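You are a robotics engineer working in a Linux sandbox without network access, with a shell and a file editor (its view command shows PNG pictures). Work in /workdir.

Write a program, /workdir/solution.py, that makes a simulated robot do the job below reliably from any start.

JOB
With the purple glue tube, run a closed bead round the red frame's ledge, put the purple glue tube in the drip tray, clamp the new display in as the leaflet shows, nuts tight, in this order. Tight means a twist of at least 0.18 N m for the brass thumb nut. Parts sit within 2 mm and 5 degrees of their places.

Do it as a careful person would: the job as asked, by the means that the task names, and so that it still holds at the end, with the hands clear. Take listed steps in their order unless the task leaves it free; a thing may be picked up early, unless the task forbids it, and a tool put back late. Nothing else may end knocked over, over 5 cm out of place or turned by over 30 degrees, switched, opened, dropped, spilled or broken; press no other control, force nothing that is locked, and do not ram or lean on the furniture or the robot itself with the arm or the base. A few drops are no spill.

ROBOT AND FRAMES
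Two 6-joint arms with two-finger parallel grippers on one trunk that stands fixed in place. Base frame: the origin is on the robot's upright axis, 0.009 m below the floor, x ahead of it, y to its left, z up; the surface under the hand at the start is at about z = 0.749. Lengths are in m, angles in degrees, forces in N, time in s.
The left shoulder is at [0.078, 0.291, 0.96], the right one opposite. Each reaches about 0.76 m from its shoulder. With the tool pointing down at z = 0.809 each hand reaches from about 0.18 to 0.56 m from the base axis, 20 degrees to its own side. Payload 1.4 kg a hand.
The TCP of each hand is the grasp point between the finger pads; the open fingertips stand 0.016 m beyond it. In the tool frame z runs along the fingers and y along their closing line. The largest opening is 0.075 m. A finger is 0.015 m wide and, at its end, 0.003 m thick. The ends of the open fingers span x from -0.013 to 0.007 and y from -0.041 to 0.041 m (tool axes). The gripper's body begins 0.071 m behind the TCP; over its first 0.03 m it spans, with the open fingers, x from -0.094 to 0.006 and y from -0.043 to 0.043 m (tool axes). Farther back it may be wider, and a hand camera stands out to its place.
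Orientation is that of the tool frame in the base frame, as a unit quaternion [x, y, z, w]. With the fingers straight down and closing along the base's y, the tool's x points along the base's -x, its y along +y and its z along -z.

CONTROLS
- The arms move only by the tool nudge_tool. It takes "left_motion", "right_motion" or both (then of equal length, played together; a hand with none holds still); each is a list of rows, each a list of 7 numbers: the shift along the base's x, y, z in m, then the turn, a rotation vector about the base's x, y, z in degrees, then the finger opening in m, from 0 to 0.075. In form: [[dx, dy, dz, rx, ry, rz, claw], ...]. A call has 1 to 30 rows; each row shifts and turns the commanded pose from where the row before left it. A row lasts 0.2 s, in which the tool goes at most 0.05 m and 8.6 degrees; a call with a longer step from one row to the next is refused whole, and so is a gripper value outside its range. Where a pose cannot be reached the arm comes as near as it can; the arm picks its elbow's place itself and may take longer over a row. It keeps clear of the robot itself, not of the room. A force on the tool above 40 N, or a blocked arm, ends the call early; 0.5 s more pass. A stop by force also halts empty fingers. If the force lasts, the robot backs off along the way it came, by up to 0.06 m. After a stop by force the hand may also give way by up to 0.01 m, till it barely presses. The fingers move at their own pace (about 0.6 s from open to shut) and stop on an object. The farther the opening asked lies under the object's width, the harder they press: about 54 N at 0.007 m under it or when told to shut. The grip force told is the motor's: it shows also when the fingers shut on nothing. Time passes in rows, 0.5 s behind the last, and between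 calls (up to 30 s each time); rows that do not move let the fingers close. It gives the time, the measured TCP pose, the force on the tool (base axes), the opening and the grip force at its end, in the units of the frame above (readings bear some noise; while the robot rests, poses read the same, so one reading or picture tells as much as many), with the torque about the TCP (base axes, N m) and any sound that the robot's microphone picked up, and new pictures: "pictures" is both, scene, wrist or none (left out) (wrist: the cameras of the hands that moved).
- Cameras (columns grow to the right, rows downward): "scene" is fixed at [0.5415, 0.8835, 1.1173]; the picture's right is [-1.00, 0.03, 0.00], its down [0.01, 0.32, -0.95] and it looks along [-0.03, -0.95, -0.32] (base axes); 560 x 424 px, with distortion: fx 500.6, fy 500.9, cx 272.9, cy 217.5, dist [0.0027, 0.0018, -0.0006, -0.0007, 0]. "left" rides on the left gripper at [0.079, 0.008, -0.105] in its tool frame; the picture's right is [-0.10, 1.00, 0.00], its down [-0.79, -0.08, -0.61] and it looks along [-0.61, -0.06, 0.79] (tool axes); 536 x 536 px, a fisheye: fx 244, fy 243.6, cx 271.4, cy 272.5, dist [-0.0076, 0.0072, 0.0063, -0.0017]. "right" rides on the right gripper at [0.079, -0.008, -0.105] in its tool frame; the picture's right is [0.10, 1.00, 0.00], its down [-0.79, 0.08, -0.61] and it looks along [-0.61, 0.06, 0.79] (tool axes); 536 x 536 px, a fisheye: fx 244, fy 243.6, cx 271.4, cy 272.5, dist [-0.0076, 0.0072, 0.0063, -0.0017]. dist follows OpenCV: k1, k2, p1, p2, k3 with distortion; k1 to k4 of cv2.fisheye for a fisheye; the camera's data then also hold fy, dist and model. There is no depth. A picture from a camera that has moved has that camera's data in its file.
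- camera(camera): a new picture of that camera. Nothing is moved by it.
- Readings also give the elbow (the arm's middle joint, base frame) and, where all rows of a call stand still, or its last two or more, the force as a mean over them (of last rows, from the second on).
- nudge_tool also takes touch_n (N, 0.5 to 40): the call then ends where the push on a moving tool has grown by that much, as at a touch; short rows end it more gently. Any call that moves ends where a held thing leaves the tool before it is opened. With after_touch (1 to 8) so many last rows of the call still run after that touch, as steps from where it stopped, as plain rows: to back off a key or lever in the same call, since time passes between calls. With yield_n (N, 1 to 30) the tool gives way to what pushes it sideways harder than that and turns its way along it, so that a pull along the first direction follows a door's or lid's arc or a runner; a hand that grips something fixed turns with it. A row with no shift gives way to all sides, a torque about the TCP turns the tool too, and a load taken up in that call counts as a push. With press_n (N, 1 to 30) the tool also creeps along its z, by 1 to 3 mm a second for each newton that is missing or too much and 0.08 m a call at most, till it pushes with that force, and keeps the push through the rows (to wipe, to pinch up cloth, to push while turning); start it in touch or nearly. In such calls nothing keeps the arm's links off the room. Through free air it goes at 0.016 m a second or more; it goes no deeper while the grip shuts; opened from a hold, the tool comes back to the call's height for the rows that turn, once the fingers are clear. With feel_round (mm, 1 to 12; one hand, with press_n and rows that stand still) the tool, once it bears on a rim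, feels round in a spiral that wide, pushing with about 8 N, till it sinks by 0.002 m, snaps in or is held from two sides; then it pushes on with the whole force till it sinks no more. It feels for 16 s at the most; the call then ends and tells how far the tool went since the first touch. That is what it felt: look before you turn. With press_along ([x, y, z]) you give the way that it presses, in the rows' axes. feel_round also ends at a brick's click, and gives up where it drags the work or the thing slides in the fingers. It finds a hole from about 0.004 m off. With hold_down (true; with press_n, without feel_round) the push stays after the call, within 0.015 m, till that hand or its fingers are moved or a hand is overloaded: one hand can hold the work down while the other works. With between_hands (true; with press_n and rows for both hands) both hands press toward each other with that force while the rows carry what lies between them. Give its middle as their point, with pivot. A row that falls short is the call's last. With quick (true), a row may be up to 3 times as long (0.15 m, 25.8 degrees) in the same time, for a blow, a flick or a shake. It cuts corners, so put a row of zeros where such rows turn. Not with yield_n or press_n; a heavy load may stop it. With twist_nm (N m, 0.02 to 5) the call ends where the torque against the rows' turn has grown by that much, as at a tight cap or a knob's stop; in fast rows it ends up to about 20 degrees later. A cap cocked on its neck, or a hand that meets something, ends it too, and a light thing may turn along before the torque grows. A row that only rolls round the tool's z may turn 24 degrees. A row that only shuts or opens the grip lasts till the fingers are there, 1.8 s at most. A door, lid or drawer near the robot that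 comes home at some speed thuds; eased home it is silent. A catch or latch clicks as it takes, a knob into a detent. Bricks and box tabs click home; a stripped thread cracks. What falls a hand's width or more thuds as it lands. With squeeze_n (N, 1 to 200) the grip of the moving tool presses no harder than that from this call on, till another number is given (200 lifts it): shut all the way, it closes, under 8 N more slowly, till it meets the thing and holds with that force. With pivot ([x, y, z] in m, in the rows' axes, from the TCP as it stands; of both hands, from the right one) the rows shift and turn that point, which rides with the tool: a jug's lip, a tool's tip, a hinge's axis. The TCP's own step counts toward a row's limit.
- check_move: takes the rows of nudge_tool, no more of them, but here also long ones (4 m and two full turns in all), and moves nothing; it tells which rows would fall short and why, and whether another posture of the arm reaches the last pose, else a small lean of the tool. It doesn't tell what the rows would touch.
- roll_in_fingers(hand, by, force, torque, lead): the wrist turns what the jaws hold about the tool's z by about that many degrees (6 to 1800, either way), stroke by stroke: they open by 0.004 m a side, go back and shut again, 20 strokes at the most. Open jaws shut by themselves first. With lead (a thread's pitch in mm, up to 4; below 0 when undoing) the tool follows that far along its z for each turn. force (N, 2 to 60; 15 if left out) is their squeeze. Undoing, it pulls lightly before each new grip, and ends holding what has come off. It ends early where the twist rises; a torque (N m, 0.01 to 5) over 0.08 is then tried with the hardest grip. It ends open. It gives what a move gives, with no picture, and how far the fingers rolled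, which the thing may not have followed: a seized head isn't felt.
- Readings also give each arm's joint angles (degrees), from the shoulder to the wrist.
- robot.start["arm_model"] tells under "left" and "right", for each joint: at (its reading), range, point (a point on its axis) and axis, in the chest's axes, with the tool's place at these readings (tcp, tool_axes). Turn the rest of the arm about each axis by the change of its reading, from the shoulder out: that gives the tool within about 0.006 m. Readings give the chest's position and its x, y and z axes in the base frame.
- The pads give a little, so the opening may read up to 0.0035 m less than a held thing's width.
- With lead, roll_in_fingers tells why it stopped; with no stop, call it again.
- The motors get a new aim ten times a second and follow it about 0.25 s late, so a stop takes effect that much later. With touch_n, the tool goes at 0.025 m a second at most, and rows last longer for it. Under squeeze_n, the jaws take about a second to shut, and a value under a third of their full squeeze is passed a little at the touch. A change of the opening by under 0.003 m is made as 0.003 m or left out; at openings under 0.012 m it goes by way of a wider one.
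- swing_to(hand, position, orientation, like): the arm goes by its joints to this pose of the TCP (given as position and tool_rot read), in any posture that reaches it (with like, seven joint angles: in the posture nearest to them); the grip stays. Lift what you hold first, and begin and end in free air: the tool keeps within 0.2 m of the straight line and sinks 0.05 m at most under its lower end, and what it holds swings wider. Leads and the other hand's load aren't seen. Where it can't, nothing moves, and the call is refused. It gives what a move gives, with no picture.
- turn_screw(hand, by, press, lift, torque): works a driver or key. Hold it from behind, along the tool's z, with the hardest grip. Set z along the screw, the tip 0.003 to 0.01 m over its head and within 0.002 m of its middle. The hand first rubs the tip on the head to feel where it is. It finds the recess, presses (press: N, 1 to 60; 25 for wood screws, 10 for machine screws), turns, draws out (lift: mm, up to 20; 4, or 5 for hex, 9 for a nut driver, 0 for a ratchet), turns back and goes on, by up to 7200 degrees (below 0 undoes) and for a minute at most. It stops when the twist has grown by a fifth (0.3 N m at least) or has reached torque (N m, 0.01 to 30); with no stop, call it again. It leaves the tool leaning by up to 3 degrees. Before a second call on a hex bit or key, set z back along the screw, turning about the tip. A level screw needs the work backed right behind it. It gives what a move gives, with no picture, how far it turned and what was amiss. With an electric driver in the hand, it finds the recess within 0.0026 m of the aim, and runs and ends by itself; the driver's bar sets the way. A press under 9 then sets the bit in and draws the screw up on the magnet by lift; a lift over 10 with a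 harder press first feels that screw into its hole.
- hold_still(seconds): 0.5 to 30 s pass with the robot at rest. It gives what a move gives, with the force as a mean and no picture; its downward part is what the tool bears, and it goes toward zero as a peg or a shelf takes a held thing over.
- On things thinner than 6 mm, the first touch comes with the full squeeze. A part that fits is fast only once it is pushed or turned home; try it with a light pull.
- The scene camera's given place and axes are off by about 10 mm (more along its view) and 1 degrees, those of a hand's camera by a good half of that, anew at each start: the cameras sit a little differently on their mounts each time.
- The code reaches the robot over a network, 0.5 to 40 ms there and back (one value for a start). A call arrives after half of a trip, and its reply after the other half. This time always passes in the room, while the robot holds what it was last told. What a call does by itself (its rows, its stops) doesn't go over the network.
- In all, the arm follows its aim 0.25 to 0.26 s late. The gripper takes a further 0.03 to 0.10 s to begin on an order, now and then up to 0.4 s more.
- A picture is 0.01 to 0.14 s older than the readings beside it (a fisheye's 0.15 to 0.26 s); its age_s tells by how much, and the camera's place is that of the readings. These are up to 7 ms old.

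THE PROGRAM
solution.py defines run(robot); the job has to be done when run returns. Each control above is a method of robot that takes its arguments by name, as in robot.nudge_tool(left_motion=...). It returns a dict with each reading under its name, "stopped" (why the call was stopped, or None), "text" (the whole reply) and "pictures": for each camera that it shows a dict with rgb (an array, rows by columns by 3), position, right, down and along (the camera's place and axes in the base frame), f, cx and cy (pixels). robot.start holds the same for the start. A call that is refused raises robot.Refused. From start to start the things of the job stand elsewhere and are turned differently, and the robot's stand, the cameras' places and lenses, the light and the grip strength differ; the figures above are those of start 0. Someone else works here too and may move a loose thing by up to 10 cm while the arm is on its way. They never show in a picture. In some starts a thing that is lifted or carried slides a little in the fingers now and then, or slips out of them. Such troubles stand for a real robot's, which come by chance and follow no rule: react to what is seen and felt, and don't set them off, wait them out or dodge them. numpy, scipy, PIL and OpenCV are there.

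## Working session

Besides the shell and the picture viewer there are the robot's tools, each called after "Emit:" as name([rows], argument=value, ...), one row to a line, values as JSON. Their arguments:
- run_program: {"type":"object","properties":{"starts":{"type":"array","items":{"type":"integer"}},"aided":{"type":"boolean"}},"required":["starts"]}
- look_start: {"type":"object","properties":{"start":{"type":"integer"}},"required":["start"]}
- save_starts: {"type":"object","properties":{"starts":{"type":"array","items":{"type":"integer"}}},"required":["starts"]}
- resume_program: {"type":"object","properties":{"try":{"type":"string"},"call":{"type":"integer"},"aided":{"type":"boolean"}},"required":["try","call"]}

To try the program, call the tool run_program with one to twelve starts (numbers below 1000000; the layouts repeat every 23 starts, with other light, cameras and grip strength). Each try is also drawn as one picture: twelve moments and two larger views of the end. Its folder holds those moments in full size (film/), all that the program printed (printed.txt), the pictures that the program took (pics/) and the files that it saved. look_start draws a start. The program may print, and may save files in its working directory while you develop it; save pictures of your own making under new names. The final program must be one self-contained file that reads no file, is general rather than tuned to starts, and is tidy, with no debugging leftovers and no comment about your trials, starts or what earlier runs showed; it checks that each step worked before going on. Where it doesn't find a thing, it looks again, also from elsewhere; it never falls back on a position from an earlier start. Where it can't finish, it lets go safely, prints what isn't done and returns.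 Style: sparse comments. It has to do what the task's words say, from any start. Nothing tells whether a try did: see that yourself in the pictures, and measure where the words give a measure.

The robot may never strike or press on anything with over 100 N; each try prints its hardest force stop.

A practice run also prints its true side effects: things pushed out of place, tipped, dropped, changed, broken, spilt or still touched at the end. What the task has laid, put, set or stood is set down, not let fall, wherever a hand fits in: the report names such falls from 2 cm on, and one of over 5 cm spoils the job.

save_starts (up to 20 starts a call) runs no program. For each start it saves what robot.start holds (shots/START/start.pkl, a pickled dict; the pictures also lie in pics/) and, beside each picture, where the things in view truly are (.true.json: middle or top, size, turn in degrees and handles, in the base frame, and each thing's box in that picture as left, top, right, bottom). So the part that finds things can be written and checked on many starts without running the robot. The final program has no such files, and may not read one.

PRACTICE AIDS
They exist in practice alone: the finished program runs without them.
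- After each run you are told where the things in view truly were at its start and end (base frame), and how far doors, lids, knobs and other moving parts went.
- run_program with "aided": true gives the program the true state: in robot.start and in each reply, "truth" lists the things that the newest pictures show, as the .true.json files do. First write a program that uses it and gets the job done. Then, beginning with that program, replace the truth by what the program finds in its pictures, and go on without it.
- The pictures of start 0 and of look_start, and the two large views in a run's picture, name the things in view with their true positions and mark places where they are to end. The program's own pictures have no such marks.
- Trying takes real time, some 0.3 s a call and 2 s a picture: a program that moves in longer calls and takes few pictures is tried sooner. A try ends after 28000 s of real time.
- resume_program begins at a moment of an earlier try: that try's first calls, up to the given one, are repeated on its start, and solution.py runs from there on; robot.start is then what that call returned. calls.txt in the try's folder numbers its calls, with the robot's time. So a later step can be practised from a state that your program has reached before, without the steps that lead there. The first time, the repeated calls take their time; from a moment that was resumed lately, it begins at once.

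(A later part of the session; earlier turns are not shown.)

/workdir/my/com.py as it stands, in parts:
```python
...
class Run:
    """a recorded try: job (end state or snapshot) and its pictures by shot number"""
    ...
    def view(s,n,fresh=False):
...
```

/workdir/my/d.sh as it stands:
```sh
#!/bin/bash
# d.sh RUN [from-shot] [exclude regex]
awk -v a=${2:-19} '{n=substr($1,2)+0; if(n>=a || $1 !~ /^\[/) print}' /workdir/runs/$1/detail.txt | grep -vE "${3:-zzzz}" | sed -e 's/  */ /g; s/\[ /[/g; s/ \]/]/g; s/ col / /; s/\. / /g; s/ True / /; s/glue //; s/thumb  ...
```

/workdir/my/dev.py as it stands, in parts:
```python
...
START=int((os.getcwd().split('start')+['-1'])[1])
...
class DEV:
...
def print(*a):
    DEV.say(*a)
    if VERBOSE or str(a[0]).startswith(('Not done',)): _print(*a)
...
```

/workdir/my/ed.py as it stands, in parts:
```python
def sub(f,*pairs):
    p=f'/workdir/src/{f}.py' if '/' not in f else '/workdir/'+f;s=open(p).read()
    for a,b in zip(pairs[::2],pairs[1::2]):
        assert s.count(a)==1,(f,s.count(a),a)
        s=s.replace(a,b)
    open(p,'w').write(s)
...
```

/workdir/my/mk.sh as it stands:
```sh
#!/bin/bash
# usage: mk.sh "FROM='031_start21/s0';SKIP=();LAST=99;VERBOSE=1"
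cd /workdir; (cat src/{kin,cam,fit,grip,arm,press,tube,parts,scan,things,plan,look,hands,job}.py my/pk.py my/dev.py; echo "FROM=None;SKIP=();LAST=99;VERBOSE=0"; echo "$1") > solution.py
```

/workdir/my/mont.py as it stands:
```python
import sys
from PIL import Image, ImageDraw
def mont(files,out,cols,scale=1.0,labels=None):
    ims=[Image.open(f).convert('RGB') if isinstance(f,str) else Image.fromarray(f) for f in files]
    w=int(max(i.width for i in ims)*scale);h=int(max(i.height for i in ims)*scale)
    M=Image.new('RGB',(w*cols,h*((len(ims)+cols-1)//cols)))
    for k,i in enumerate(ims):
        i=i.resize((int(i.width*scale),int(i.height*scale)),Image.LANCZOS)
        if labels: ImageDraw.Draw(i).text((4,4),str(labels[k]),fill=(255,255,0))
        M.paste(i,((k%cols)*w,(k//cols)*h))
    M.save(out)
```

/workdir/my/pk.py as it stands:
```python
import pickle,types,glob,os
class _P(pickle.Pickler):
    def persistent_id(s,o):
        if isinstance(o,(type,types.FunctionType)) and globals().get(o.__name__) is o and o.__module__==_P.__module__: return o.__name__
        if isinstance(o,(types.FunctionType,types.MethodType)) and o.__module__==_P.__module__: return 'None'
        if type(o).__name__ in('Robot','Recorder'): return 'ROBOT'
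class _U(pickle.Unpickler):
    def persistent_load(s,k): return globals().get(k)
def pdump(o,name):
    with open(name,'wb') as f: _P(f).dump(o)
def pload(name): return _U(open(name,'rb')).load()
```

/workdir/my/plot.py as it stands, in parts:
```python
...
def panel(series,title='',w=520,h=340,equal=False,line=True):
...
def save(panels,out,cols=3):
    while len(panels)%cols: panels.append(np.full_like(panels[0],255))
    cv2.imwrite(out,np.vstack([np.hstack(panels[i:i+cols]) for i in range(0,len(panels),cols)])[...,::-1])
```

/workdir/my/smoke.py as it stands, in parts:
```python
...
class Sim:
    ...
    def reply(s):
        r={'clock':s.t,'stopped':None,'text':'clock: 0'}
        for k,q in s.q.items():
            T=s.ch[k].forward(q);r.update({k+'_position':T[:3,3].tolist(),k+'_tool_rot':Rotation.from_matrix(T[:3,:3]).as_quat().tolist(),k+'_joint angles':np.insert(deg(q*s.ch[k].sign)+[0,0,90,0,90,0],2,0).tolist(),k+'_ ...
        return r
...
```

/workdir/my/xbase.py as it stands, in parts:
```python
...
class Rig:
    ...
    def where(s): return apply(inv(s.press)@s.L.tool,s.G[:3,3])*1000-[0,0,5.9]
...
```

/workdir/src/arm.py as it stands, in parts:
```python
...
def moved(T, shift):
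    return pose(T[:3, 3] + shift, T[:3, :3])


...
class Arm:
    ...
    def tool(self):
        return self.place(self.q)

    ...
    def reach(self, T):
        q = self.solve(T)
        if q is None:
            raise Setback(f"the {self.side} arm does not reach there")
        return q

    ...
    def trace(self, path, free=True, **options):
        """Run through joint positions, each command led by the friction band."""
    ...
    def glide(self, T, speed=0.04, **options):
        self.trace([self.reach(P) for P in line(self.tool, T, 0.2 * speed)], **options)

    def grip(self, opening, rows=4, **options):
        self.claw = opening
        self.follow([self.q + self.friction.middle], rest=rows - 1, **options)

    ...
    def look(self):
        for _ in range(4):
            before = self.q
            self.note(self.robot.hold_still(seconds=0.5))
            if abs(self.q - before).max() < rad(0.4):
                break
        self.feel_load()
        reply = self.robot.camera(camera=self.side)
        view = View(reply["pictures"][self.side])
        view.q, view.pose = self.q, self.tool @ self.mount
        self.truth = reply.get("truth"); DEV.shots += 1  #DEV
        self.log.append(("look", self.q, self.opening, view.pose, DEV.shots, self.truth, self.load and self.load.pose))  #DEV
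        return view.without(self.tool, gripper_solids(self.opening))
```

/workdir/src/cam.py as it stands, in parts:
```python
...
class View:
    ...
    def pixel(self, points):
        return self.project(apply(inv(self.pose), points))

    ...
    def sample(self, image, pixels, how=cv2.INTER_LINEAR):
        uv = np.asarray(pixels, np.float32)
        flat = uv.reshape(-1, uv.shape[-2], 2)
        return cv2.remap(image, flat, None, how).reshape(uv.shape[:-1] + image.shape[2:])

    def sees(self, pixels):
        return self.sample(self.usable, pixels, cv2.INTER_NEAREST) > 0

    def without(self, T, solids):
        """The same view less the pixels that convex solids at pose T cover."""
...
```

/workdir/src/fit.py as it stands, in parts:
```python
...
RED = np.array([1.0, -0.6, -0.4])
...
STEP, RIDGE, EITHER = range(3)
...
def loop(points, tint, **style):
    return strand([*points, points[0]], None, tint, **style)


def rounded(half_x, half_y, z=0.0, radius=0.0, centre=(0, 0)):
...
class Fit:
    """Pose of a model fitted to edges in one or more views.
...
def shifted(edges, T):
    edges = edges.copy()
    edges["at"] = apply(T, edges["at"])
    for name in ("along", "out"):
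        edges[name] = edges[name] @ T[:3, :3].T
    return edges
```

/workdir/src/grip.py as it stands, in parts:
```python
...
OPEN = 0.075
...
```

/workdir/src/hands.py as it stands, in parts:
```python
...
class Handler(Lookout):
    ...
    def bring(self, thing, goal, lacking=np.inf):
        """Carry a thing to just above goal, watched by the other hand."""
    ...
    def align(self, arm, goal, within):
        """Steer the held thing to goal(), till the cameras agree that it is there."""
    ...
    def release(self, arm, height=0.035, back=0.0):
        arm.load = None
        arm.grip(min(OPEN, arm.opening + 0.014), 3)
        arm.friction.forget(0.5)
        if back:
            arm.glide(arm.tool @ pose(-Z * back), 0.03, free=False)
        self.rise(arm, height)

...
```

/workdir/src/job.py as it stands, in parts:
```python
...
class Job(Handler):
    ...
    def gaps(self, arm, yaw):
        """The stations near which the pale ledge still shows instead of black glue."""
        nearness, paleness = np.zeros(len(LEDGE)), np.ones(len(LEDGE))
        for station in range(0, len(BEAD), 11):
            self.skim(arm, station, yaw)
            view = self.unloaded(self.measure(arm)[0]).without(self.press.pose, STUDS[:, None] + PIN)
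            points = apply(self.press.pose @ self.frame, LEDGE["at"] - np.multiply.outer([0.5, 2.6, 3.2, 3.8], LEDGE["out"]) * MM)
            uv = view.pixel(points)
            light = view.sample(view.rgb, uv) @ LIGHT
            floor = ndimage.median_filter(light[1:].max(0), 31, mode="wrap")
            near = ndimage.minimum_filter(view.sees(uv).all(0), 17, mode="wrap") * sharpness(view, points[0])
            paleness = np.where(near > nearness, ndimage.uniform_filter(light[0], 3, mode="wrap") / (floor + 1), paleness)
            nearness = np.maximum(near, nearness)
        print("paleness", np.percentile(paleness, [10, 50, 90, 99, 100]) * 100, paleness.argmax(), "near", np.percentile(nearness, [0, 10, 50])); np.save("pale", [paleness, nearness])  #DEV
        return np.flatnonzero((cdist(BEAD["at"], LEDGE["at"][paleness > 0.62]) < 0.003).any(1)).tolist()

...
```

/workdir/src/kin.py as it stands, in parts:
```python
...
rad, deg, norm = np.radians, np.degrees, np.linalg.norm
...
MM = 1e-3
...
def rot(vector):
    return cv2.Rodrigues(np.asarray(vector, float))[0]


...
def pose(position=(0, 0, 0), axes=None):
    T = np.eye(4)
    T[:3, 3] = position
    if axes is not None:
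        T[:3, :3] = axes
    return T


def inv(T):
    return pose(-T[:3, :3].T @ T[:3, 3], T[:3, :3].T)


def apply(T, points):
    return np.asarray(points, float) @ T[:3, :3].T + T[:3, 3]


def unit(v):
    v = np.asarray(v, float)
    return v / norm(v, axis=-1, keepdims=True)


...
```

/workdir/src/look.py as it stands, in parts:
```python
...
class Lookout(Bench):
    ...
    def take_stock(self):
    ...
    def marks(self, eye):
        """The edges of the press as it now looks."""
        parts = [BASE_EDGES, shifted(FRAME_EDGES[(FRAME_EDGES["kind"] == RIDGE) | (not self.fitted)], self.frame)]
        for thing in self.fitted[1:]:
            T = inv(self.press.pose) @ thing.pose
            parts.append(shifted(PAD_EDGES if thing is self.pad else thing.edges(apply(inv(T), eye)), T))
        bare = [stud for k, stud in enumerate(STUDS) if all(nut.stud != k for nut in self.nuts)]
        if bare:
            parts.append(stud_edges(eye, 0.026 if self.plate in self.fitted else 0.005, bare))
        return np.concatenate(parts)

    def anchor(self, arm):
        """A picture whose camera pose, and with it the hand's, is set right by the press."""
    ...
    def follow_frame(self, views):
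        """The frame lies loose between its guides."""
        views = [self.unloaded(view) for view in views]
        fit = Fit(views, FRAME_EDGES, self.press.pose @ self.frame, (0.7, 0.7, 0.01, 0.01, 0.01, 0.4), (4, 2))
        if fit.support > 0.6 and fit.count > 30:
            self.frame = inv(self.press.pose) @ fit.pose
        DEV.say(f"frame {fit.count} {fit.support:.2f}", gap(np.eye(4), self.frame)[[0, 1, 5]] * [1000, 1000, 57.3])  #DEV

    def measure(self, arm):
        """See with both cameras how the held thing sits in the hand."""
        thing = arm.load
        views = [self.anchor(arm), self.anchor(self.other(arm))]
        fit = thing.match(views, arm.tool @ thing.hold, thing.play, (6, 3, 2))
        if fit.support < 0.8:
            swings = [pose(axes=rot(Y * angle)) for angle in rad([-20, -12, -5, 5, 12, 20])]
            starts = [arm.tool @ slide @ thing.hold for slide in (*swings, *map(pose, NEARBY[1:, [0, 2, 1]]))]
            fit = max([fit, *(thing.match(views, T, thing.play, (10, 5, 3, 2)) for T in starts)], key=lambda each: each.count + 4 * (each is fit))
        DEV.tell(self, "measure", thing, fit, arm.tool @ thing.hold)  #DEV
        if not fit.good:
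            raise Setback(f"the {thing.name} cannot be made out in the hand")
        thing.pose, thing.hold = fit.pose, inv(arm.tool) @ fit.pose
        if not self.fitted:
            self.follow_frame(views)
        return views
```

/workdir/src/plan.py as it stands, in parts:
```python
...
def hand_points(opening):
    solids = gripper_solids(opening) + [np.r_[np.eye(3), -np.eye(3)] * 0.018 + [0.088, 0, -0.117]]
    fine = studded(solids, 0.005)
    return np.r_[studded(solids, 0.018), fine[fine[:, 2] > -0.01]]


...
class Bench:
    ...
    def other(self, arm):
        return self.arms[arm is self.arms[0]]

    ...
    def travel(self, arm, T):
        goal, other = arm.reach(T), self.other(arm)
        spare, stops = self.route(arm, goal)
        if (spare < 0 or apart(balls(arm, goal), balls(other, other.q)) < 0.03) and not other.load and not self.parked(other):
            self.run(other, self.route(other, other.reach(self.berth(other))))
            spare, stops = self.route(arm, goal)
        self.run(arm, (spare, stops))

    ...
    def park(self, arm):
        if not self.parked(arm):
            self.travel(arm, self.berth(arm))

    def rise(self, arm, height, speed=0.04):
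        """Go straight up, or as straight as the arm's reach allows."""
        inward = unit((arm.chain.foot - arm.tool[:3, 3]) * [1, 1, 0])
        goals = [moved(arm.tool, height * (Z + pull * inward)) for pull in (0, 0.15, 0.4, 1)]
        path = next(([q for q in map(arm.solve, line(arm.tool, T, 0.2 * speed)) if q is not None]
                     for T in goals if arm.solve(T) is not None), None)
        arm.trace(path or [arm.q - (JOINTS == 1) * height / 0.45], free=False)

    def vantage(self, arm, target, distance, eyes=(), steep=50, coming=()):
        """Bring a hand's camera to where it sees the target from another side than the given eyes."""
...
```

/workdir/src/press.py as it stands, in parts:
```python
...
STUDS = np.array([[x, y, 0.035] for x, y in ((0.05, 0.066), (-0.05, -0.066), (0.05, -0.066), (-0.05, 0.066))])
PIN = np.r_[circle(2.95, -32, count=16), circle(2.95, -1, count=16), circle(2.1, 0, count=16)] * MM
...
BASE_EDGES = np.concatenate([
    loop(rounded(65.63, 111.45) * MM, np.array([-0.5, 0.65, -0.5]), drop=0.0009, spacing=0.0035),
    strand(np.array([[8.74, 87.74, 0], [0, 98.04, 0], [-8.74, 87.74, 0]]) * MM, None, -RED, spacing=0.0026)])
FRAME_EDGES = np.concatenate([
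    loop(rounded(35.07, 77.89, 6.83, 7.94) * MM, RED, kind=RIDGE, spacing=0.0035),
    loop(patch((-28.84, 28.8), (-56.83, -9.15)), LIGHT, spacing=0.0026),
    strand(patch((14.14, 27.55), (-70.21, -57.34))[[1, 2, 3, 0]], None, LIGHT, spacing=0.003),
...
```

View /workdir/my/m0.png

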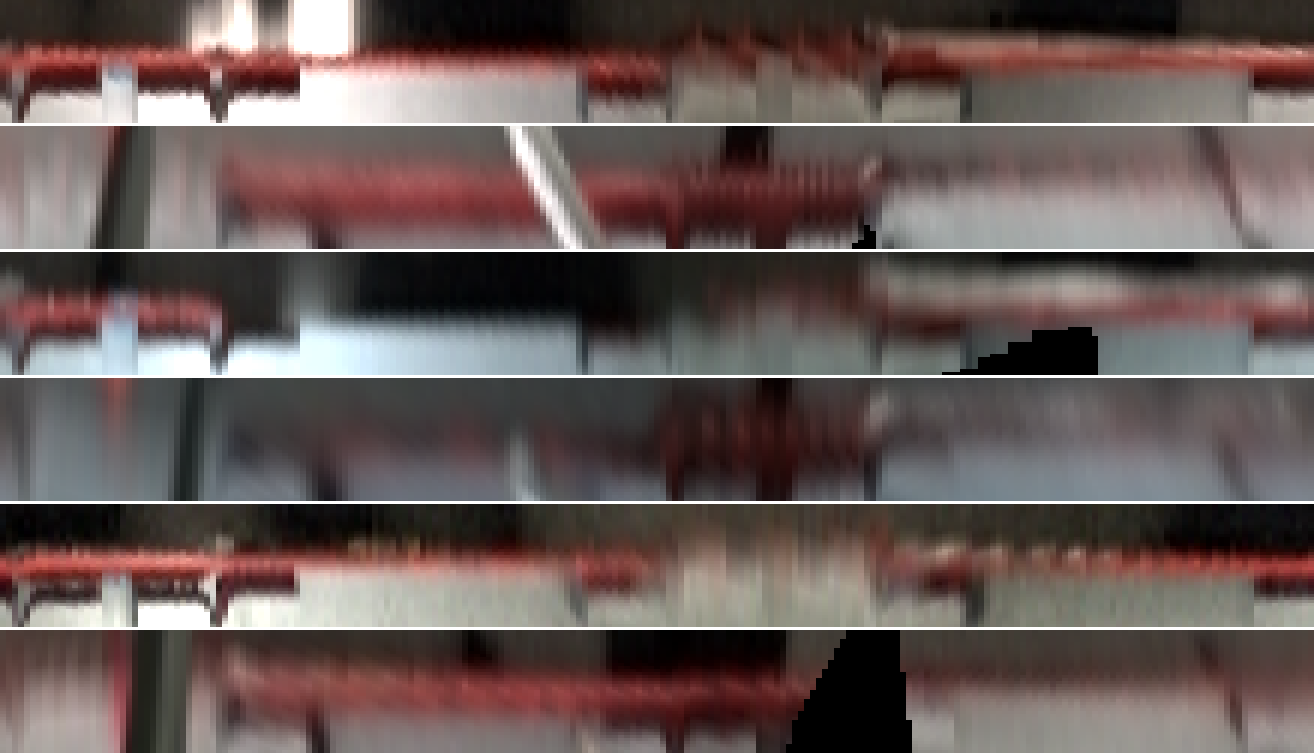

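```bash
cd /workdir && cat my/ed.py my/call.sh
cd my && python3 - <<'E'
from ed import *
sub('look','''        parts = [BASE_EDGES, shifted(FRAME_EDGES[(FRAME_EDGES["kind"] == RIDGE) | (not self.fitted)], self.frame)]''','''        parts = [BASE_EDGES, shifted(RIM if self.fitted else FRAME_EDGES, self.frame)]''',
'''        fit = Fit(views, FRAME_EDGES, self.press.pose @ self.frame,''','''        fit = Fit(views, RIM if self.fitted else FRAME_EDGES, self.press.pose @ self.frame,''',
'''        views = [self.anchor(arm), self.anchor(self.other(arm))]''','''        views = [self.anchor(self.other(arm)), self.anchor(arm)]''')
sub('job','self.measure(arm)[0]','self.measure(arm)[1]')
sub('press','''FRAME_EDGES = np.concatenate([
    loop(rounded(35.07, 77.89, 6.83, 7.94) * MM, RED, kind=RIDGE, spacing=0.0035),
''','''RIM = loop(rounded(35.07, 77.89, 6.83, 7.94) * MM, RED, kind=RIDGE, spacing=0.0035)
FRAME_EDGES = np.concatenate([
    RIM,
''')
sub('arm','''            if abs(self.q - before).max() < rad(0.4):
                break''','''            if abs(self.q - before).max() < rad(0.1):
                break''')
E
cat > /workdir/my/x2.py <<'E'
SKIP=(1,2)
def true(job,tag):
    a=max(job.arms,key=lambda a:a.reply['clock'])
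    T={t['name']:t for t in a.truth}
    d,f=T['new display'],T['red frame']
    print(tag,'TRUE',(apply(inv(job.true),d['centre'])*1000),d['tilt'],np.round((np.array(d['foot_top_z'])-f['foot_top_z'][0])*1000),'frame',apply(inv(job.true),f['centre'])*1000)
def looks(job,arm,tag):
    eyes=[]
    for _ in range(3):
        job.vantage(arm,apply(job.press.pose,Z*.012),.14,eyes,72);eyes.append(job.anchor(arm).pose[:3,3])
    print('eyes',apply(inv(job.press.pose),eyes).ravel()*1000)
    true(job,tag)
def EXP(job):
    off={21:(0.9,0,0),16:(0,-1.2,0),3:(-1.5,1.2,0),17:(0.3,0,.8)}[START]
    job.take_stock();job.k=3;job.shots=DEV.shots;pdump(job,'s0.pkl')
    self=job
    def above():
        tips = apply(inv(self.display.hold), hand_points(0.07))[:, 2].min()
        return self.press.pose @ self.frame @ pose((off[0]*MM,off[1]*MM,0.009 - min(tips, 0)),rot(Z*rad(off[2])))
    arm, _ = self.bring(self.display, self.press.pose @ self.frame @ pose(Z * 0.01))
    self.align(arm, above, (0.3, 0.4, 0.7, 0.6, 0.9, 0.2))
    self.release(arm);self.fitted.append(self.display)
    self.anchor(arm);true(job,'released')
    self.park(self.other(arm))
    looks(job,arm,'released')
    way=-unit(np.array([off[0]+off[2],off[1],0.]))
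    T=self.press.pose@pose(Z*.01)@inv(self.display.hold)
    way=self.press.pose[:3,:3]@way
    arm.claw=0.0
    self.travel(arm,moved(T,Z*.012));arm.grip(0,3,squeeze_n=10);self.anchor(arm)
    arm.glide(moved(T,-Z*.006),0.02,free=False)
    def st(tag): print(tag,apply(inv(self.press.pose),arm.tool[:3,3])*1000,arm.reply[arm.side+'_contact_force'])
    st('down')
    for d in (4,8,12):
        arm.trace([arm.reach(moved(T,-Z*.006+way*d*MM))],free=False);st(d);self.anchor(arm);true(job,f'rub{d}')
    self.rise(arm,.03);arm.claw=OPEN
    looks(job,arm,'rubbed')
E
./mk.sh "$(cat x2.py)"
```

```text
def sub(f,*pairs):
    p=f'/workdir/src/{f}.py' if '/' not in f else '/workdir/'+f;s=open(p).read()
    for a,b in zip(pairs[::2],pairs[1::2]):
        assert s.count(a)==1,(f,s.count(a),a)
        s=s.replace(a,b)
    open(p,'w').write(s)
def put(f,start,end,new):
    p=f'/workdir/src/{f}.py' if '/' not in f else '/workdir/'+f;s=open(p).read();assert s.count(start)==1,(s.count(start),start);a=s.index(start);b=s.index(end,a+1) if end else len(s)
    open(p,'w').write(s[:a]+new+s[b:])
#!/bin/bash
# call.sh RUN K : call number at the end of step K
t=$(grep "== step $2 " /workdir/runs/$1/detail.txt | awk '{print $(NF-2)}'); grep -n "" /workdir/runs/$1/calls.txt | awk -v t=$t '{for(i=1;i<=NF;i++) if($i ~ /^[0-9]+\.[0-9]+$/ && ($i-t)^2<0.3){print substr($0,1,90);break}}'
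```

Emit:
run_program(starts=[21,16,3,17], aided=true)

```text
start 21: the program ran to its end; ended at 222 s after 152 calls; force stops 0; side effects: none; picture: runs/038_start21/film.png
truly, at the start (base frame, m): purple glue tube middle [0.571, -0.009, 0.827], turned -19.0 degrees; red frame middle [0.411, 0.048, 0.754], turned -179.0 degrees; drip top [0.555, 0.175, 0.742], turned -73.0 degrees; new display middle [0.298, 0.295, 0.752], turned 179.0 degrees; rubber press pad middle [0.403, 0.293, 0.755], turned -91.0 degrees; clear press plate middle [0.541, -0.16, 0.768], turned 13.0 degrees; brass thumb nut middle [0.346, -0.326, 0.745], turned 74.0 degrees; brass thumb nut middle [0.286, -0.042, 0.745], turned 67.0 degrees; brass thumb nut middle [0.272, -0.234, 0.745], turned 43.0 degrees; brass thumb nut middle [0.314, 0.129, 0.745], turned 165.0 degrees; clamp rest middle [0.443, -0.187, 0.745], turned -93.0 degrees; display rest middle [0.348, 0.294, 0.745], turned -91.0 degrees; drip tray middle [0.555, 0.175, 0.747], turned -73.0 degrees; glue stand middle [0.571, -0.009, 0.769], turned -109.0 degrees; teal mister middle [0.448, -0.417, 0.793], turned -89.0 degrees; blue swab tube middle [0.548, -0.4, 0.779], turned -89.0 degrees
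truly, at the end (base frame, m): purple glue tube middle [0.571, -0.009, 0.827], turned -19.0 degrees; red frame middle [0.41, 0.047, 0.754], turned -179.0 degrees; drip top [0.555, 0.175, 0.742], turned -73.0 degrees; new display middle [0.41, 0.047, 0.756], turned -179.0 degrees; rubber press pad middle [0.403, 0.293, 0.755], turned -91.0 degrees; clear press plate middle [0.541, -0.16, 0.768], turned 13.0 degrees; brass thumb nut middle [0.346, -0.326, 0.745], turned 74.0 degrees; brass thumb nut middle [0.286, -0.042, 0.745], turned 67.0 degrees; brass thumb nut middle [0.272, -0.234, 0.745], turned 43.0 degrees; brass thumb nut middle [0.314, 0.129, 0.745], turned 165.0 degrees; glue stand middle [0.571, -0.009, 0.769], turned -109.0 degrees; drip tray middle [0.555, 0.175, 0.747], turned -73.0 degrees; clamp rest middle [0.443, -0.187, 0.745], turned -93.0 degrees; yellow lens brush middle [0.439, -0.497, 0.791], turned -89.0 degrees; cleaning caddy middle [0.329, -0.499, 0.755], turned -89.0 degrees; teal mister middle [0.448, -0.417, 0.793], turned -89.0 degrees
 pics 40 cpu 22

start 16: the program ran to its end; ended at 176 s after 122 calls; force stops 0; side effects: dp display is still touched; picture: runs/038_start16/film.png
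truly, at the start (base frame, m): purple glue tube middle [0.556, -0.089, 0.828], turned -22.0 degrees; red frame middle [0.392, 0.015, 0.754], turned 175.0 degrees; drip top [0.592, 0.101, 0.743], turned -109.0 degrees; new display middle [0.347, 0.254, 0.752], turned -176.0 degrees; rubber press pad middle [0.452, 0.261, 0.756], turned -86.0 degrees; clear press plate middle [0.397, -0.209, 0.769], turned -99.0 degrees; brass thumb nut middle [0.308, -0.059, 0.749], turned -27.0 degrees; brass thumb nut middle [0.338, -0.347, 0.746], turned 145.0 degrees; brass thumb nut middle [0.586, -0.194, 0.746], turned 139.0 degrees; brass thumb nut middle [0.278, -0.181, 0.752], turned 30.0 degrees; clamp rest middle [0.343, -0.201, 0.745], turned -99.0 degrees; display rest middle [0.397, 0.258, 0.745], turned -86.0 degrees; glue stand middle [0.556, -0.089, 0.77], turned -112.0 degrees; teal mister middle [0.378, -0.451, 0.793], turned -95.0 degrees; blue swab tube middle [0.479, -0.445, 0.78], turned -95.0 degrees; drip tray middle [0.592, 0.101, 0.748], turned -109.0 degrees
truly, at the end (base frame, m): purple glue tube middle [0.556, -0.089, 0.828], turned -22.0 degrees; red frame middle [0.392, 0.015, 0.754], turned 175.0 degrees; drip top [0.592, 0.101, 0.743], turned -109.0 degrees; new display middle [0.392, 0.014, 0.763], turned 174.0 degrees; rubber press pad middle [0.452, 0.261, 0.756], turned -86.0 degrees; clear press plate middle [0.397, -0.209, 0.769], turned -99.0 degrees; brass thumb nut middle [0.308, -0.059, 0.749], turned -27.0 degrees; brass thumb nut middle [0.338, -0.347, 0.746], turned 145.0 degrees; brass thumb nut middle [0.586, -0.194, 0.746], turned 139.0 degrees; brass thumb nut middle [0.278, -0.181, 0.752], turned 30.0 degrees; glue stand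 middle [0.556, -0.089, 0.77], turned -112.0 degrees; drip tray middle [0.592, 0.101, 0.748], turned -109.0 degrees; clamp rest middle [0.343, -0.201, 0.745], turned -99.0 degrees; display rest middle [0.397, 0.258, 0.745], turned -86.0 degrees; teal mister middle [0.378, -0.451, 0.793], turned -95.0 degrees; leaflet middle [0.781, 0.008, 0.871], turned -94.0 degrees
CRASH Setback('the display cannot be made out in the hand')
 pics 29 cpu 20

start 3: the program ran to its end; ended at 215 s after 151 calls; force stops 0; side effects: none; picture: runs/038_start3/film.png
truly, at the start (base frame, m): purple glue tube middle [0.665, 0.082, 0.837], turned -24.0 degrees; red frame middle [0.531, 0.088, 0.763], turned -177.0 degrees; drip top [0.713, 0.29, 0.752], turned -96.0 degrees; new display middle [0.428, 0.31, 0.761], turned -168.0 degrees; rubber press pad middle [0.531, 0.332, 0.765], turned -78.0 degrees; clear press plate middle [0.692, -0.13, 0.774], turned -16.0 degrees; brass thumb nut middle [0.407, 0.129, 0.755], turned -9.0 degrees; brass thumb nut middle [0.407, -0.213, 0.755], turned -142.0 degrees; brass thumb nut middle [0.426, -0.004, 0.755], turned 71.0 degrees; brass thumb nut middle [0.418, -0.307, 0.755], turned -141.0 degrees; cleaning caddy middle [0.465, -0.46, 0.765], turned -87.0 degrees; display rest middle [0.477, 0.321, 0.754], turned -78.0 degrees; yellow lens brush middle [0.575, -0.456, 0.8], turned -87.0 degrees; teal mister middle [0.582, -0.375, 0.802], turned -87.0 degrees; orange squeegee middle [0.588, -0.53, 0.779], turned -67.0 degrees; glue stand middle [0.665, 0.082, 0.779], turned -114.0 degrees
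truly, at the end (base frame, m): purple glue tube middle [0.665, 0.082, 0.837], turned -24.0 degrees; red frame middle [0.532, 0.087, 0.763], turned -178.0 degrees; drip top [0.713, 0.29, 0.752], turned -96.0 degrees; new display middle [0.532, 0.087, 0.766], turned -178.0 degrees; rubber press pad middle [0.531, 0.332, 0.765], turned -78.0 degrees; clear press plate middle [0.692, -0.13, 0.774], turned -16.0 degrees; brass thumb nut middle [0.407, 0.129, 0.755], turned -9.0 degrees; brass thumb nut middle [0.407, -0.213, 0.755], turned -142.0 degrees; brass thumb nut middle [0.426, -0.004, 0.755], turned 71.0 degrees; brass thumb nut middle [0.418, -0.307, 0.755], turned -141.0 degrees; glue stand middle [0.665, 0.082, 0.779], turned -114.0 degrees; clamp rest middle [0.557, -0.146, 0.754], turned -87.0 degrees; drip tray middle [0.713, 0.29, 0.757], turned -96.0 degrees; display rest middle [0.477, 0.321, 0.754], turned -78.0 degrees; leaflet middle [0.897, 0.154, 0.88], turned -89.0 degrees; cleaning caddy middle [0.465, -0.46, 0.765], turned -87.0 degrees
 pics 40 cpu 21

start 17: the program ran to its end; ended at 220 s after 157 calls; force stops 0; side effects: none; picture: runs/038_start17/film.png
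truly, at the start (base frame, m): purple glue tube middle [0.671, -0.072, 0.829], turned -5.0 degrees; red frame middle [0.487, -0.005, 0.755], turned -177.0 degrees; drip top [0.643, 0.126, 0.744], turned 82.0 degrees; new display middle [0.386, 0.244, 0.753], turned 176.0 degrees; rubber press pad middle [0.491, 0.236, 0.757], turned -94.0 degrees; clear press plate middle [0.465, -0.221, 0.769], turned -91.0 degrees; brass thumb nut middle [0.407, 0.017, 0.749], turned -108.0 degrees; brass thumb nut middle [0.397, -0.372, 0.747], turned 88.0 degrees; brass thumb nut middle [0.399, 0.075, 0.747], turned 113.0 degrees; brass thumb nut middle [0.387, -0.092, 0.747], turned -61.0 degrees; display rest middle [0.436, 0.24, 0.746], turned -94.0 degrees; clamp rest middle [0.581, -0.258, 0.746], turned -89.0 degrees; drip tray middle [0.643, 0.126, 0.749], turned 82.0 degrees; glue stand middle [0.671, -0.072, 0.771], turned -95.0 degrees
truly, at the end (base frame, m): purple glue tube middle [0.671, -0.072, 0.829], turned -5.0 degrees; red frame middle [0.486, -0.005, 0.755], turned -177.0 degrees; drip top [0.643, 0.126, 0.744], turned 82.0 degrees; new display middle [0.486, -0.005, 0.758], turned -177.0 degrees; rubber press pad middle [0.491, 0.236, 0.757], turned -94.0 degrees; clear press plate middle [0.465, -0.221, 0.769], turned -91.0 degrees; brass thumb nut middle [0.397, -0.372, 0.747], turned 88.0 degrees; brass thumb nut middle [0.387, -0.092, 0.747], turned -61.0 degrees; glue stand middle [0.671, -0.072, 0.771], turned -95.0 degrees; drip tray middle [0.643, 0.126, 0.749], turned 82.0 degrees; clamp rest middle [0.581, -0.258, 0.746], turned -89.0 degrees; display rest middle [0.436, 0.24, 0.746], turned -94.0 degrees; cleaning caddy middle [0.421, -0.553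, 0.757], turned -87.0 degrees; leaflet middle [0.857, 0.036, 0.872], turned -89.0 degrees; teal mister middle [0.537, -0.468, 0.794], turned -87.0 degrees; yellow lens brush middle [0.531, -0.548, 0.792], turned -87.0 degrees
 pics 42 cpu 22
```

```bash
cd /workdir && for r in 21 3 17; do grep -E "TRUE|down|\] [0-9]+ \[|eyes|align" runs/038_start$r/detail.txt | sed -e 's/  */ /g; s/\[ /[/g; s/ \]/]/g'; echo; done; my/d.sh 038_start16 21 refit
```

```text
[27] align [-0.7 0.9 0.2 0.2 -0.6 -1.4]
[29] align [-0.8 0.4 0. 0.1 -0.8 0.4]
[30] released TRUE [1. -0. 7.] 179 [5. 9.] frame [0. -0. 4.]
[33] eyes [13.8 33. 143.3 -70.3 -64.7 113.9 -66.5 18.5 131.8]
[33] released TRUE [1. -0. 7.] 179 [5. 9.] frame [0. -0. 4.]
[34] down [2.5 -1. 23.9] [0.7, -1.1, 4.4]
[34] 4 [0.3 -2.2 23.8] [4.6, -2.5, 1.5]
[35] rub4 TRUE [-1. -1. 6.] 180 [5. 8.] frame [0. -0. 4.]
[35] 8 [-1.3 -1.9 23.6] [6.1, -1.8, 1.8]
[36] rub8 TRUE [-1. -1. 6.] 180 [5. 8.] frame [-1. -1. 4.]
[36] 12 [-3.9 -2.5 23.7] [4.9, -3.3, 0.7]
[37] rub12 TRUE [-1. -1. 6.] 180 [5. 8.] frame [-1. -1. 4.]
[40] eyes [-6.9 31.8 145.8 -73.4 -64.4 111.7 -66.9 -5.9 132.7]
[40] rubbed TRUE [-1. -1. 6.] 180 [5. 8.] frame [-1. -1. 4.]

[27] align [1.4 -0.8 3. -0.5 -0.4 -2.4]
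[29] align [-0.1 0.2 -0.2 -0.4 -0.3 0.7]
[30] released TRUE [-0.9 1.1 8.] 179 [6. 11.] frame [1. -0.1 4.]
[33] eyes [-2.7 66.3 132.7 -84.6 -52.7 108.2 -69.2 9.4 136.2]
[33] released TRUE [-0.9 1.1 8.] 179 [6. 11.] frame [1. -0.1 4.]
[34] down [-0. 2.3 24.1] [-1.4, 0.1, 2.9]
[34] 4 [3.1 1.2 23.5] [-6.4, 2.8, 1.8]
[35] rub4 TRUE [0.9 -1.1 6.] 180 [5. 8.] frame [1. -0.1 4.]
[35] 8 [3.6 0.6 24.] [-6.7, 2.9, 1.9]
[36] rub8 TRUE [0.9 -1.1 6.] 180 [5. 8.] frame [1. -0.1 4.]
[36] 12 [4.9 -0.7 24.5] [-7.8, 3.9, 2.3]
[37] rub12 TRUE [1.9 -1.1 6.] 180 [5. 8.] frame [0.9 -1.1 4.]
[40] eyes [-3.6 64.8 132.2 -85.4 -52.5 107.2 -67.4 9.6 136.3]
[40] rubbed TRUE [0.9 -1.1 7.] 180 [5. 8.] frame [0.9 -1.1 4.]

[27] align [-1.1 -1.6 0.9 -0.5 -0.8 -2.2]
[29] align [0. 0.7 0.7 0.6 -0.8 1.5]
[31] align [-0.7 -0.2 0.6 0.1 -0.8 0.5]
[32] released TRUE [0. 0. 8.] 180 [7. 10.] frame [0. 0. 4.]
[35] eyes [-17.2 63. 136.8 -96. -35.9 100.9 -63.6 18.1 135.3]
[35] released TRUE [0. 0. 8.] 180 [7. 10.] frame [0. 0. 4.]
[36] down [2.3 3.2 23.8] [-0.5, 1.0, 1.6]
[36] 4 [2.4 2.3 24.5] [5.8, -1.8, 1.0]
[37] rub4 TRUE [-1. 0.1 6.] 180 [5. 8.] frame [0. 0. 4.]
[37] 8 [-1.3 2.2 24.3] [5.9, -2.7, 0.6]
[38] rub8 TRUE [-1. 0.1 6.] 180 [5. 8.] frame [-1. 0.1 4.]
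[38] 12 [-8.2 3.2 24.2] [6.0, -2.9, 0.5]
[39] rub12 TRUE [-1. 0.1 6.] 180 [5. 8.] frame [-1. 0.1 4.]
[42] eyes [-17.2 64.2 136.2 -90.3 -41.2 106.2 -65.5 18.6 137.5]
[42] rubbed TRUE [-1. 0.1 7.] 180 [5. 8.] frame [-1. 0.1 4.]

[21] gripped display 0.0670 31.0
[21] bring cost 0.8 [-47 57 -22 58 2 49.]
[21] route left spare -1
[22] anchor right 324 0.84 [1.8 -0.6 2.7]
[23] anchor left 194 0.87 [-2.4 0.7 -1.1]
[23] measure display 188 0.70 d [-0.2 -0.3 1.4 0.6 -0.8 0.1] at [-0.6 -1.1 26.1 1.1 -1.2 -0.1] [102 103.] ERR [0.3 -0.1 -0.4]
[23] frame 105 0.90 [0.1 -0 -0.1]
[24] anchor right 295 0.81 [0 -0.1 0.1]
[25] anchor left 209 0.87 [0.5 0.4 0.6]
[25] measure display 177 0.75 d [-0.1 0.1 1 0.6 0.5 0.] at [3.8 -0.4 18.2 0.2 -0.2 0.] [102 103.] ERR [-0.3 0.2 0.7]
[25] frame 103 0.94 [0.3 -0 -0.1]
[26] anchor right 249 0.80 [0 -0 0.1]
[27] anchor left 209 0.87 [0 0.2 -0.9]
[27] measure display 152 0.63 d [0.2 -0.1 -0.5 -0.4 -0.1 0.] at [0.4 -0.7 10.5 -0.4 1 -0.1] [103 103.] ERR [0.3 0.3 -0.]
[27] frame 42 0.91 [0.1 -0.3 -0.2]
[27] align [-1.2 -1.9 0.9 0.4 -1.1 -0.5]
[28] anchor right 223 0.78 [0 0 -0.1]
[29] anchor left 213 0.89 [0.3 0.1 -0.3]
[29] measure display 143 0.60 False d [0 -0.1 -0.1 -0.1 -0 0.1] at [0.2 -1.5 10.6 0 0.5 -0.2] [103 103.] ERR [0.2 -0.5 -0.9]
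[29] Traceback (most recent call last):
 File "solution.py", line 1849, in run
 if 'EXP' in globals(): return EXP(job)
 ~~~^^^^^
 File "solution.py", line 1884, in EXP
 self.align(arm, above, (0.3, 0.4, 0.7, 0.6, 0.9, 0.2))
 ~~~~~~~~~~^^^^^^^^^^^^^^^^^^^^^^^^^^^^^^^^^^^^^^^^^^^^
 File "solution.py", line 1499, in align
 self.measure(arm)
 ~~~~~~~~~~~~^^^^^
 File "solution.py", line 1411, in measure
 raise Setback(f"the {thing.name} cannot be made out in the hand")
<run_path>.Setback: the display cannot be made out in the hand
```

```bash
cd /workdir/my && cat > t64.py <<'E'
from com import *
P=[]
for name,sets in (('038_start21',((30,31,32,33),(38,39,40))),('038_start3',((30,31,32,33),(38,39,40))),('038_start17',((32,33,34,35),(40,41,42)))):
    r=Run(name)
    for ns in sets:
        S=[]
        for n in ns:
            v=r.view(n).without(r.job.press.pose, STUDS[:, None] + PIN)
            off=np.arange(-3.5,3.6,.25)
            p=apply(r.job.press.pose,RIM['at']+np.multiply.outer(off,RIM['out'])*MM)
            uv=v.pixel(p);c=v.sample(v.rgb,uv)
            red=c[...,0]-1.25*c[...,1:].max(-1)
            sight=RIM['at']-apply(inv(r.job.press.pose),v.pose[:3,3]);slope=(sight*RIM['out']).sum(1)/-sight[:,2]
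            ok=v.sees(uv).all(0)&(slope>.1)&(slope<.9)
            S.append((np.arange(len(RIM)),np.where(ok,np.maximum(red,0).sum(0)*.25,np.nan)))
        P.append(panel(S+[([0,0],[0,100])],name+str(ns),w=640,h=280,line=False))
save(P,'m0.png',2)
E
python3 t64.py
```

```text
(no output)
```

View /workdir/my/m0.png

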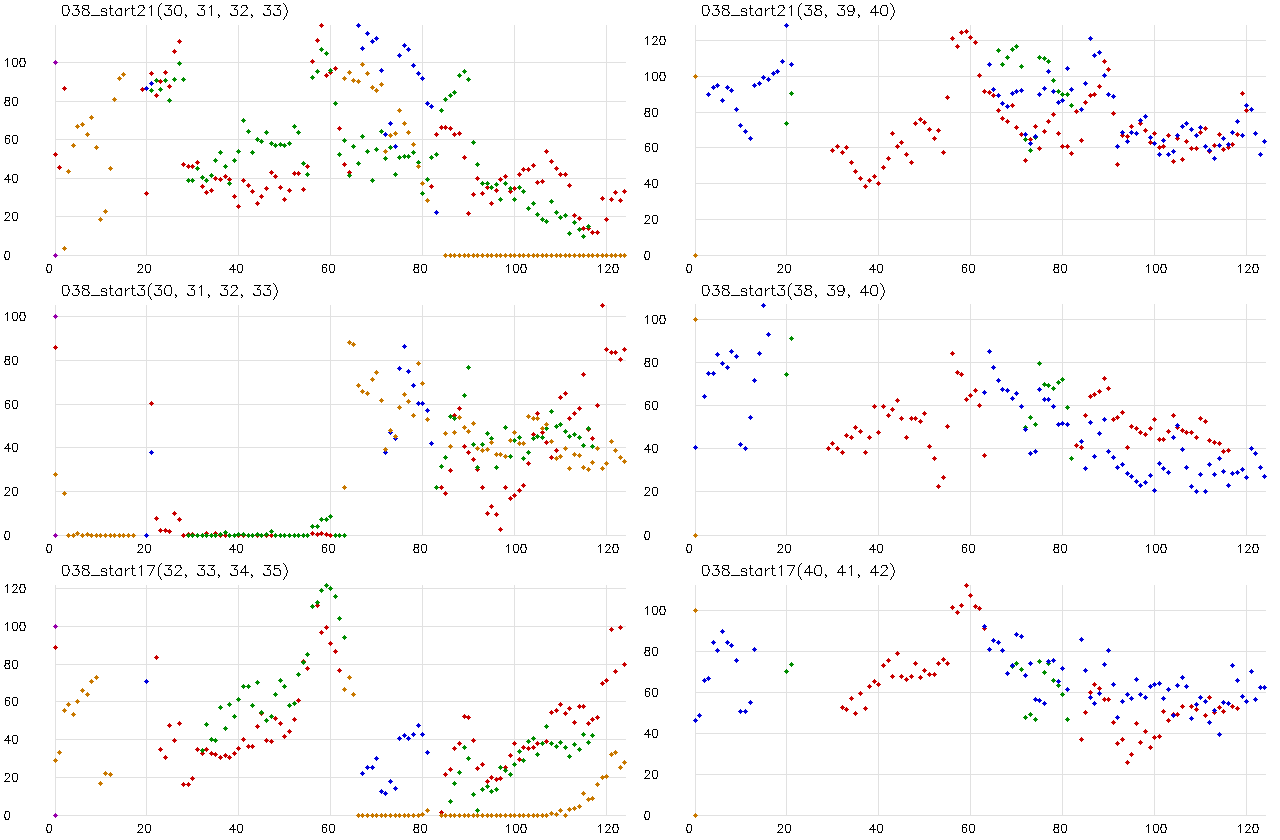

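```bash
cd /workdir/my && grep -n "vantage(\|glances(" ../src/*.py stub.py smoke.py | cut -c1-190; cat smoke.py stub.py
```

```text
../src/hands.py:30:        views = self.glances(arm, thing.centre, 0.19, 1, [apply(thing.approach(grasp, 0.035), arm.mount[:3, 3])])
../src/hands.py:73:        self.vantage(self.other(arm), goal[:3, 3], 0.2, [apply(arm.tool, arm.mount[:3, 3])], 35)
../src/job.py:35:        self.vantage(self.other(arm), apply(self.press.pose, Z * 0.02), 0.22, [apply(arm.tool, arm.mount[:3, 3])], 45, lap)
../src/job.py:113:        views = self.glances(arm, tray.centre, 0.22, 2)
../src/look.py:34:    def glances(self, arm, target, distance, count, eyes=(), steep=50):
../src/look.py:37:            self.vantage(arm, target, distance, [*eyes, *(view.pose[:3, 3] for view in views)], steep)
../src/look.py:48:            views += self.glances(arm, self.press.centre, 0.24, 3)
../src/look.py:94:                if self.spot(thing, self.glances(arm, target, 0.27, 4), around(target, 0.18), heights):
../src/plan.py:153:    def vantage(self, arm, target, distance, eyes=(), steep=50, coming=()):
# whole job on a stand-in robot with stubbed vision: catches crashes and planning gaps
exec(open('/workdir/my/com.py').read())
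import os,json,glob;os.makedirs(f'/tmp/smoke{sys.argv[1]}',exist_ok=True);os.chdir(f'/tmp/smoke{sys.argv[1]}')
VERBOSE=0;exec(open('/workdir/my/dev.py').read());DEV.tries=1
RealFit=Fit;seenfit=set()
class Fit:
    def __init__(s,views,edges,guess,spread,reaches=(6,3,2),prior=None):
        key=(sys._getframe(1).f_lineno,sys._getframe(2).f_lineno,sys._getframe(3).f_lineno)
        if key not in seenfit: seenfit.add(key);RealFit(views,edges,guess,spread,reaches[:1],prior)
        s.pose=guess if prior is None else prior;s.count=300;s.support=.95;s.cover=np.eye(6)*1e-8;s.matches=[]
Thing.coloured=lambda *a:True
class Sim:
    class Refused(Exception): pass
    def __init__(s,st):
        s.start=st;s.ch={k:Chain(k,st) for k in('left','right')};s.q={k:c.joints(st) for k,c in s.ch.items()};s.c=dict(s.q);s.aim={k:toolpose(st,k) for k in s.q};s.op={k:.075 for k in s.q};s.t=0;s.sq=200
    def reply(s):
        r={'clock':s.t,'stopped':None,'text':'clock: 0'}
        for k,q in s.q.items():
            T=s.ch[k].forward(q);r.update({k+'_position':T[:3,3].tolist(),k+'_tool_rot':Rotation.from_matrix(T[:3,:3]).as_quat().tolist(),k+'_joint angles':np.insert(deg(q*s.ch[k].sign)+[0,0,90,0,90,0],2,0).tolist(),k+'_opening':s.op[k],k+'_finger_force':s.sq*.87,k+'_moment':[0,0,.6*(s.sq>=40 and s.op[k]<.03 and s.turned)],k+'_contact_force':[0,0,0]})
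        return r
    turned=False
    def nudge_tool(s,**kw):
        s.sq=kw.get('squeeze_n',s.sq)
        for k in s.q:
            rows=kw.get(k+'_motion')
            if not rows: continue
            assert len(rows)<=30;json.dumps(kw)
            for r in rows+[[0]*6+rows[-1][6:]]*3:
                assert norm(r[:3])<=.05 and norm(r[3:6])<=8.6 and 0<=r[6]<=.075,r
                A=s.aim[k];s.aim[k]=pose(A[:3,3]+r[:3],rot(rad(r[3:6]))@A[:3,:3]);c=s.ch[k].inverse(s.aim[k]);s.c[k]=s.c[k]+.7*(c-s.c[k])
                m=s.c[k]-Friction.USUAL[0];s.q[k]=np.clip(s.q[k],m-Friction.USUAL[1]+(JOINTS==0)*Arm.PLAY,m+Friction.USUAL[1]-(JOINTS==0)*Arm.PLAY)
            s.t+=.2*len(rows)+.5;a=s.job.arms[k=='right'];th=min((t for t in s.job.things if hasattr(t,'width')),key=lambda t:t.distance(a.tool[None,:3,3])+.005*(t in s.job.fitted[:3]))
            s.op[k]=max(rows[-1][6],(a.load or th).width*(rows[-1][6]<.01));s.turned=abs(sum(r[5] for r in rows))>5 or s.turned and rows[-1][6]<.01
        return s.reply()
    def hold_still(s,seconds): s.t+=seconds;return s.reply()
    def camera(s,camera): return {'pictures':s.start['pictures']}
def world(s):
    st=pickle.load(open(f'/workdir/shots/{s}/start.pkl','rb'));rb=Sim(st);T=[]
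    for f in sorted(glob.glob(f'/workdir/shots/{s}/pics/*.true.json')):
        d=json.load(open(f));T+=d if isinstance(d,list) else d['things']
    job=rb.job=Job(rb);tr={t['name']:t for t in T}
    def put(th,t,h,dy): th.pose=pose(np.array(t.get('centre',t.get('top')))-Z*h,rot(Z*rad(t['yaw']+dy)));th.lost=False
    put(job.press,tr['red frame'],.004,180);put(job.tube,tr['purple glue tube'],.0765,0);put(job.stand,tr['purple glue tube'],.0885,0);put(job.tray,tr['drip'],.004,0)
    put(job.display,tr['new display'],.0015,180);put(job.pad,tr['rubber press pad'],.004,90);put(job.plate,tr['clear press plate'],.0172,90)
    N={tuple(t['centre']):t for t in T if 'nut' in t['name']}
    for n,t in zip(job.nuts,N.values()): put(n,t,.007,0)
    job.table=job.press.pose[2,3]+TABLE_Z
    for a in job.arms: job.park(a)
    job.floor=job.table+.006
    def spot(thing,*a,**k): thing.lost=False;return True
    job.spot=spot
    for a in job.arms: a.calibrate=lambda m:None
    if 'stub' in globals(): stub(job)
    return job
if os.path.exists('/workdir/my/stub.py'): exec(open('/workdir/my/stub.py').read())
for s in map(int,sys.argv[1:]):
    t0=time.time();job=world(s);out=[];DEV.say('#### layout',s)
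    for k,(name,step) in enumerate(job.steps()):
        if k==0: continue
        try: step();out.append(f'{job.arms[0].robot.t:.0f}')
        except Setback as e: out.append(f'FAIL {k} {e}');break
    _print(s,' '.join(out),'cpu',round(time.time()-t0),flush=True)
def stub(job):
    job.dry=job.dry[:6]
    def spot(thing,*a,**k):
        thing.lost=False
        if thing is job.tube: thing.pose=job.tray.pose@pose(Z*.004,rot(Z*rad(90)))@Tube.LYING
        return True
    job.spot=spot
    g=job.gaps
    def gaps(*a): g(*a);return []
    job.gaps=gaps
```

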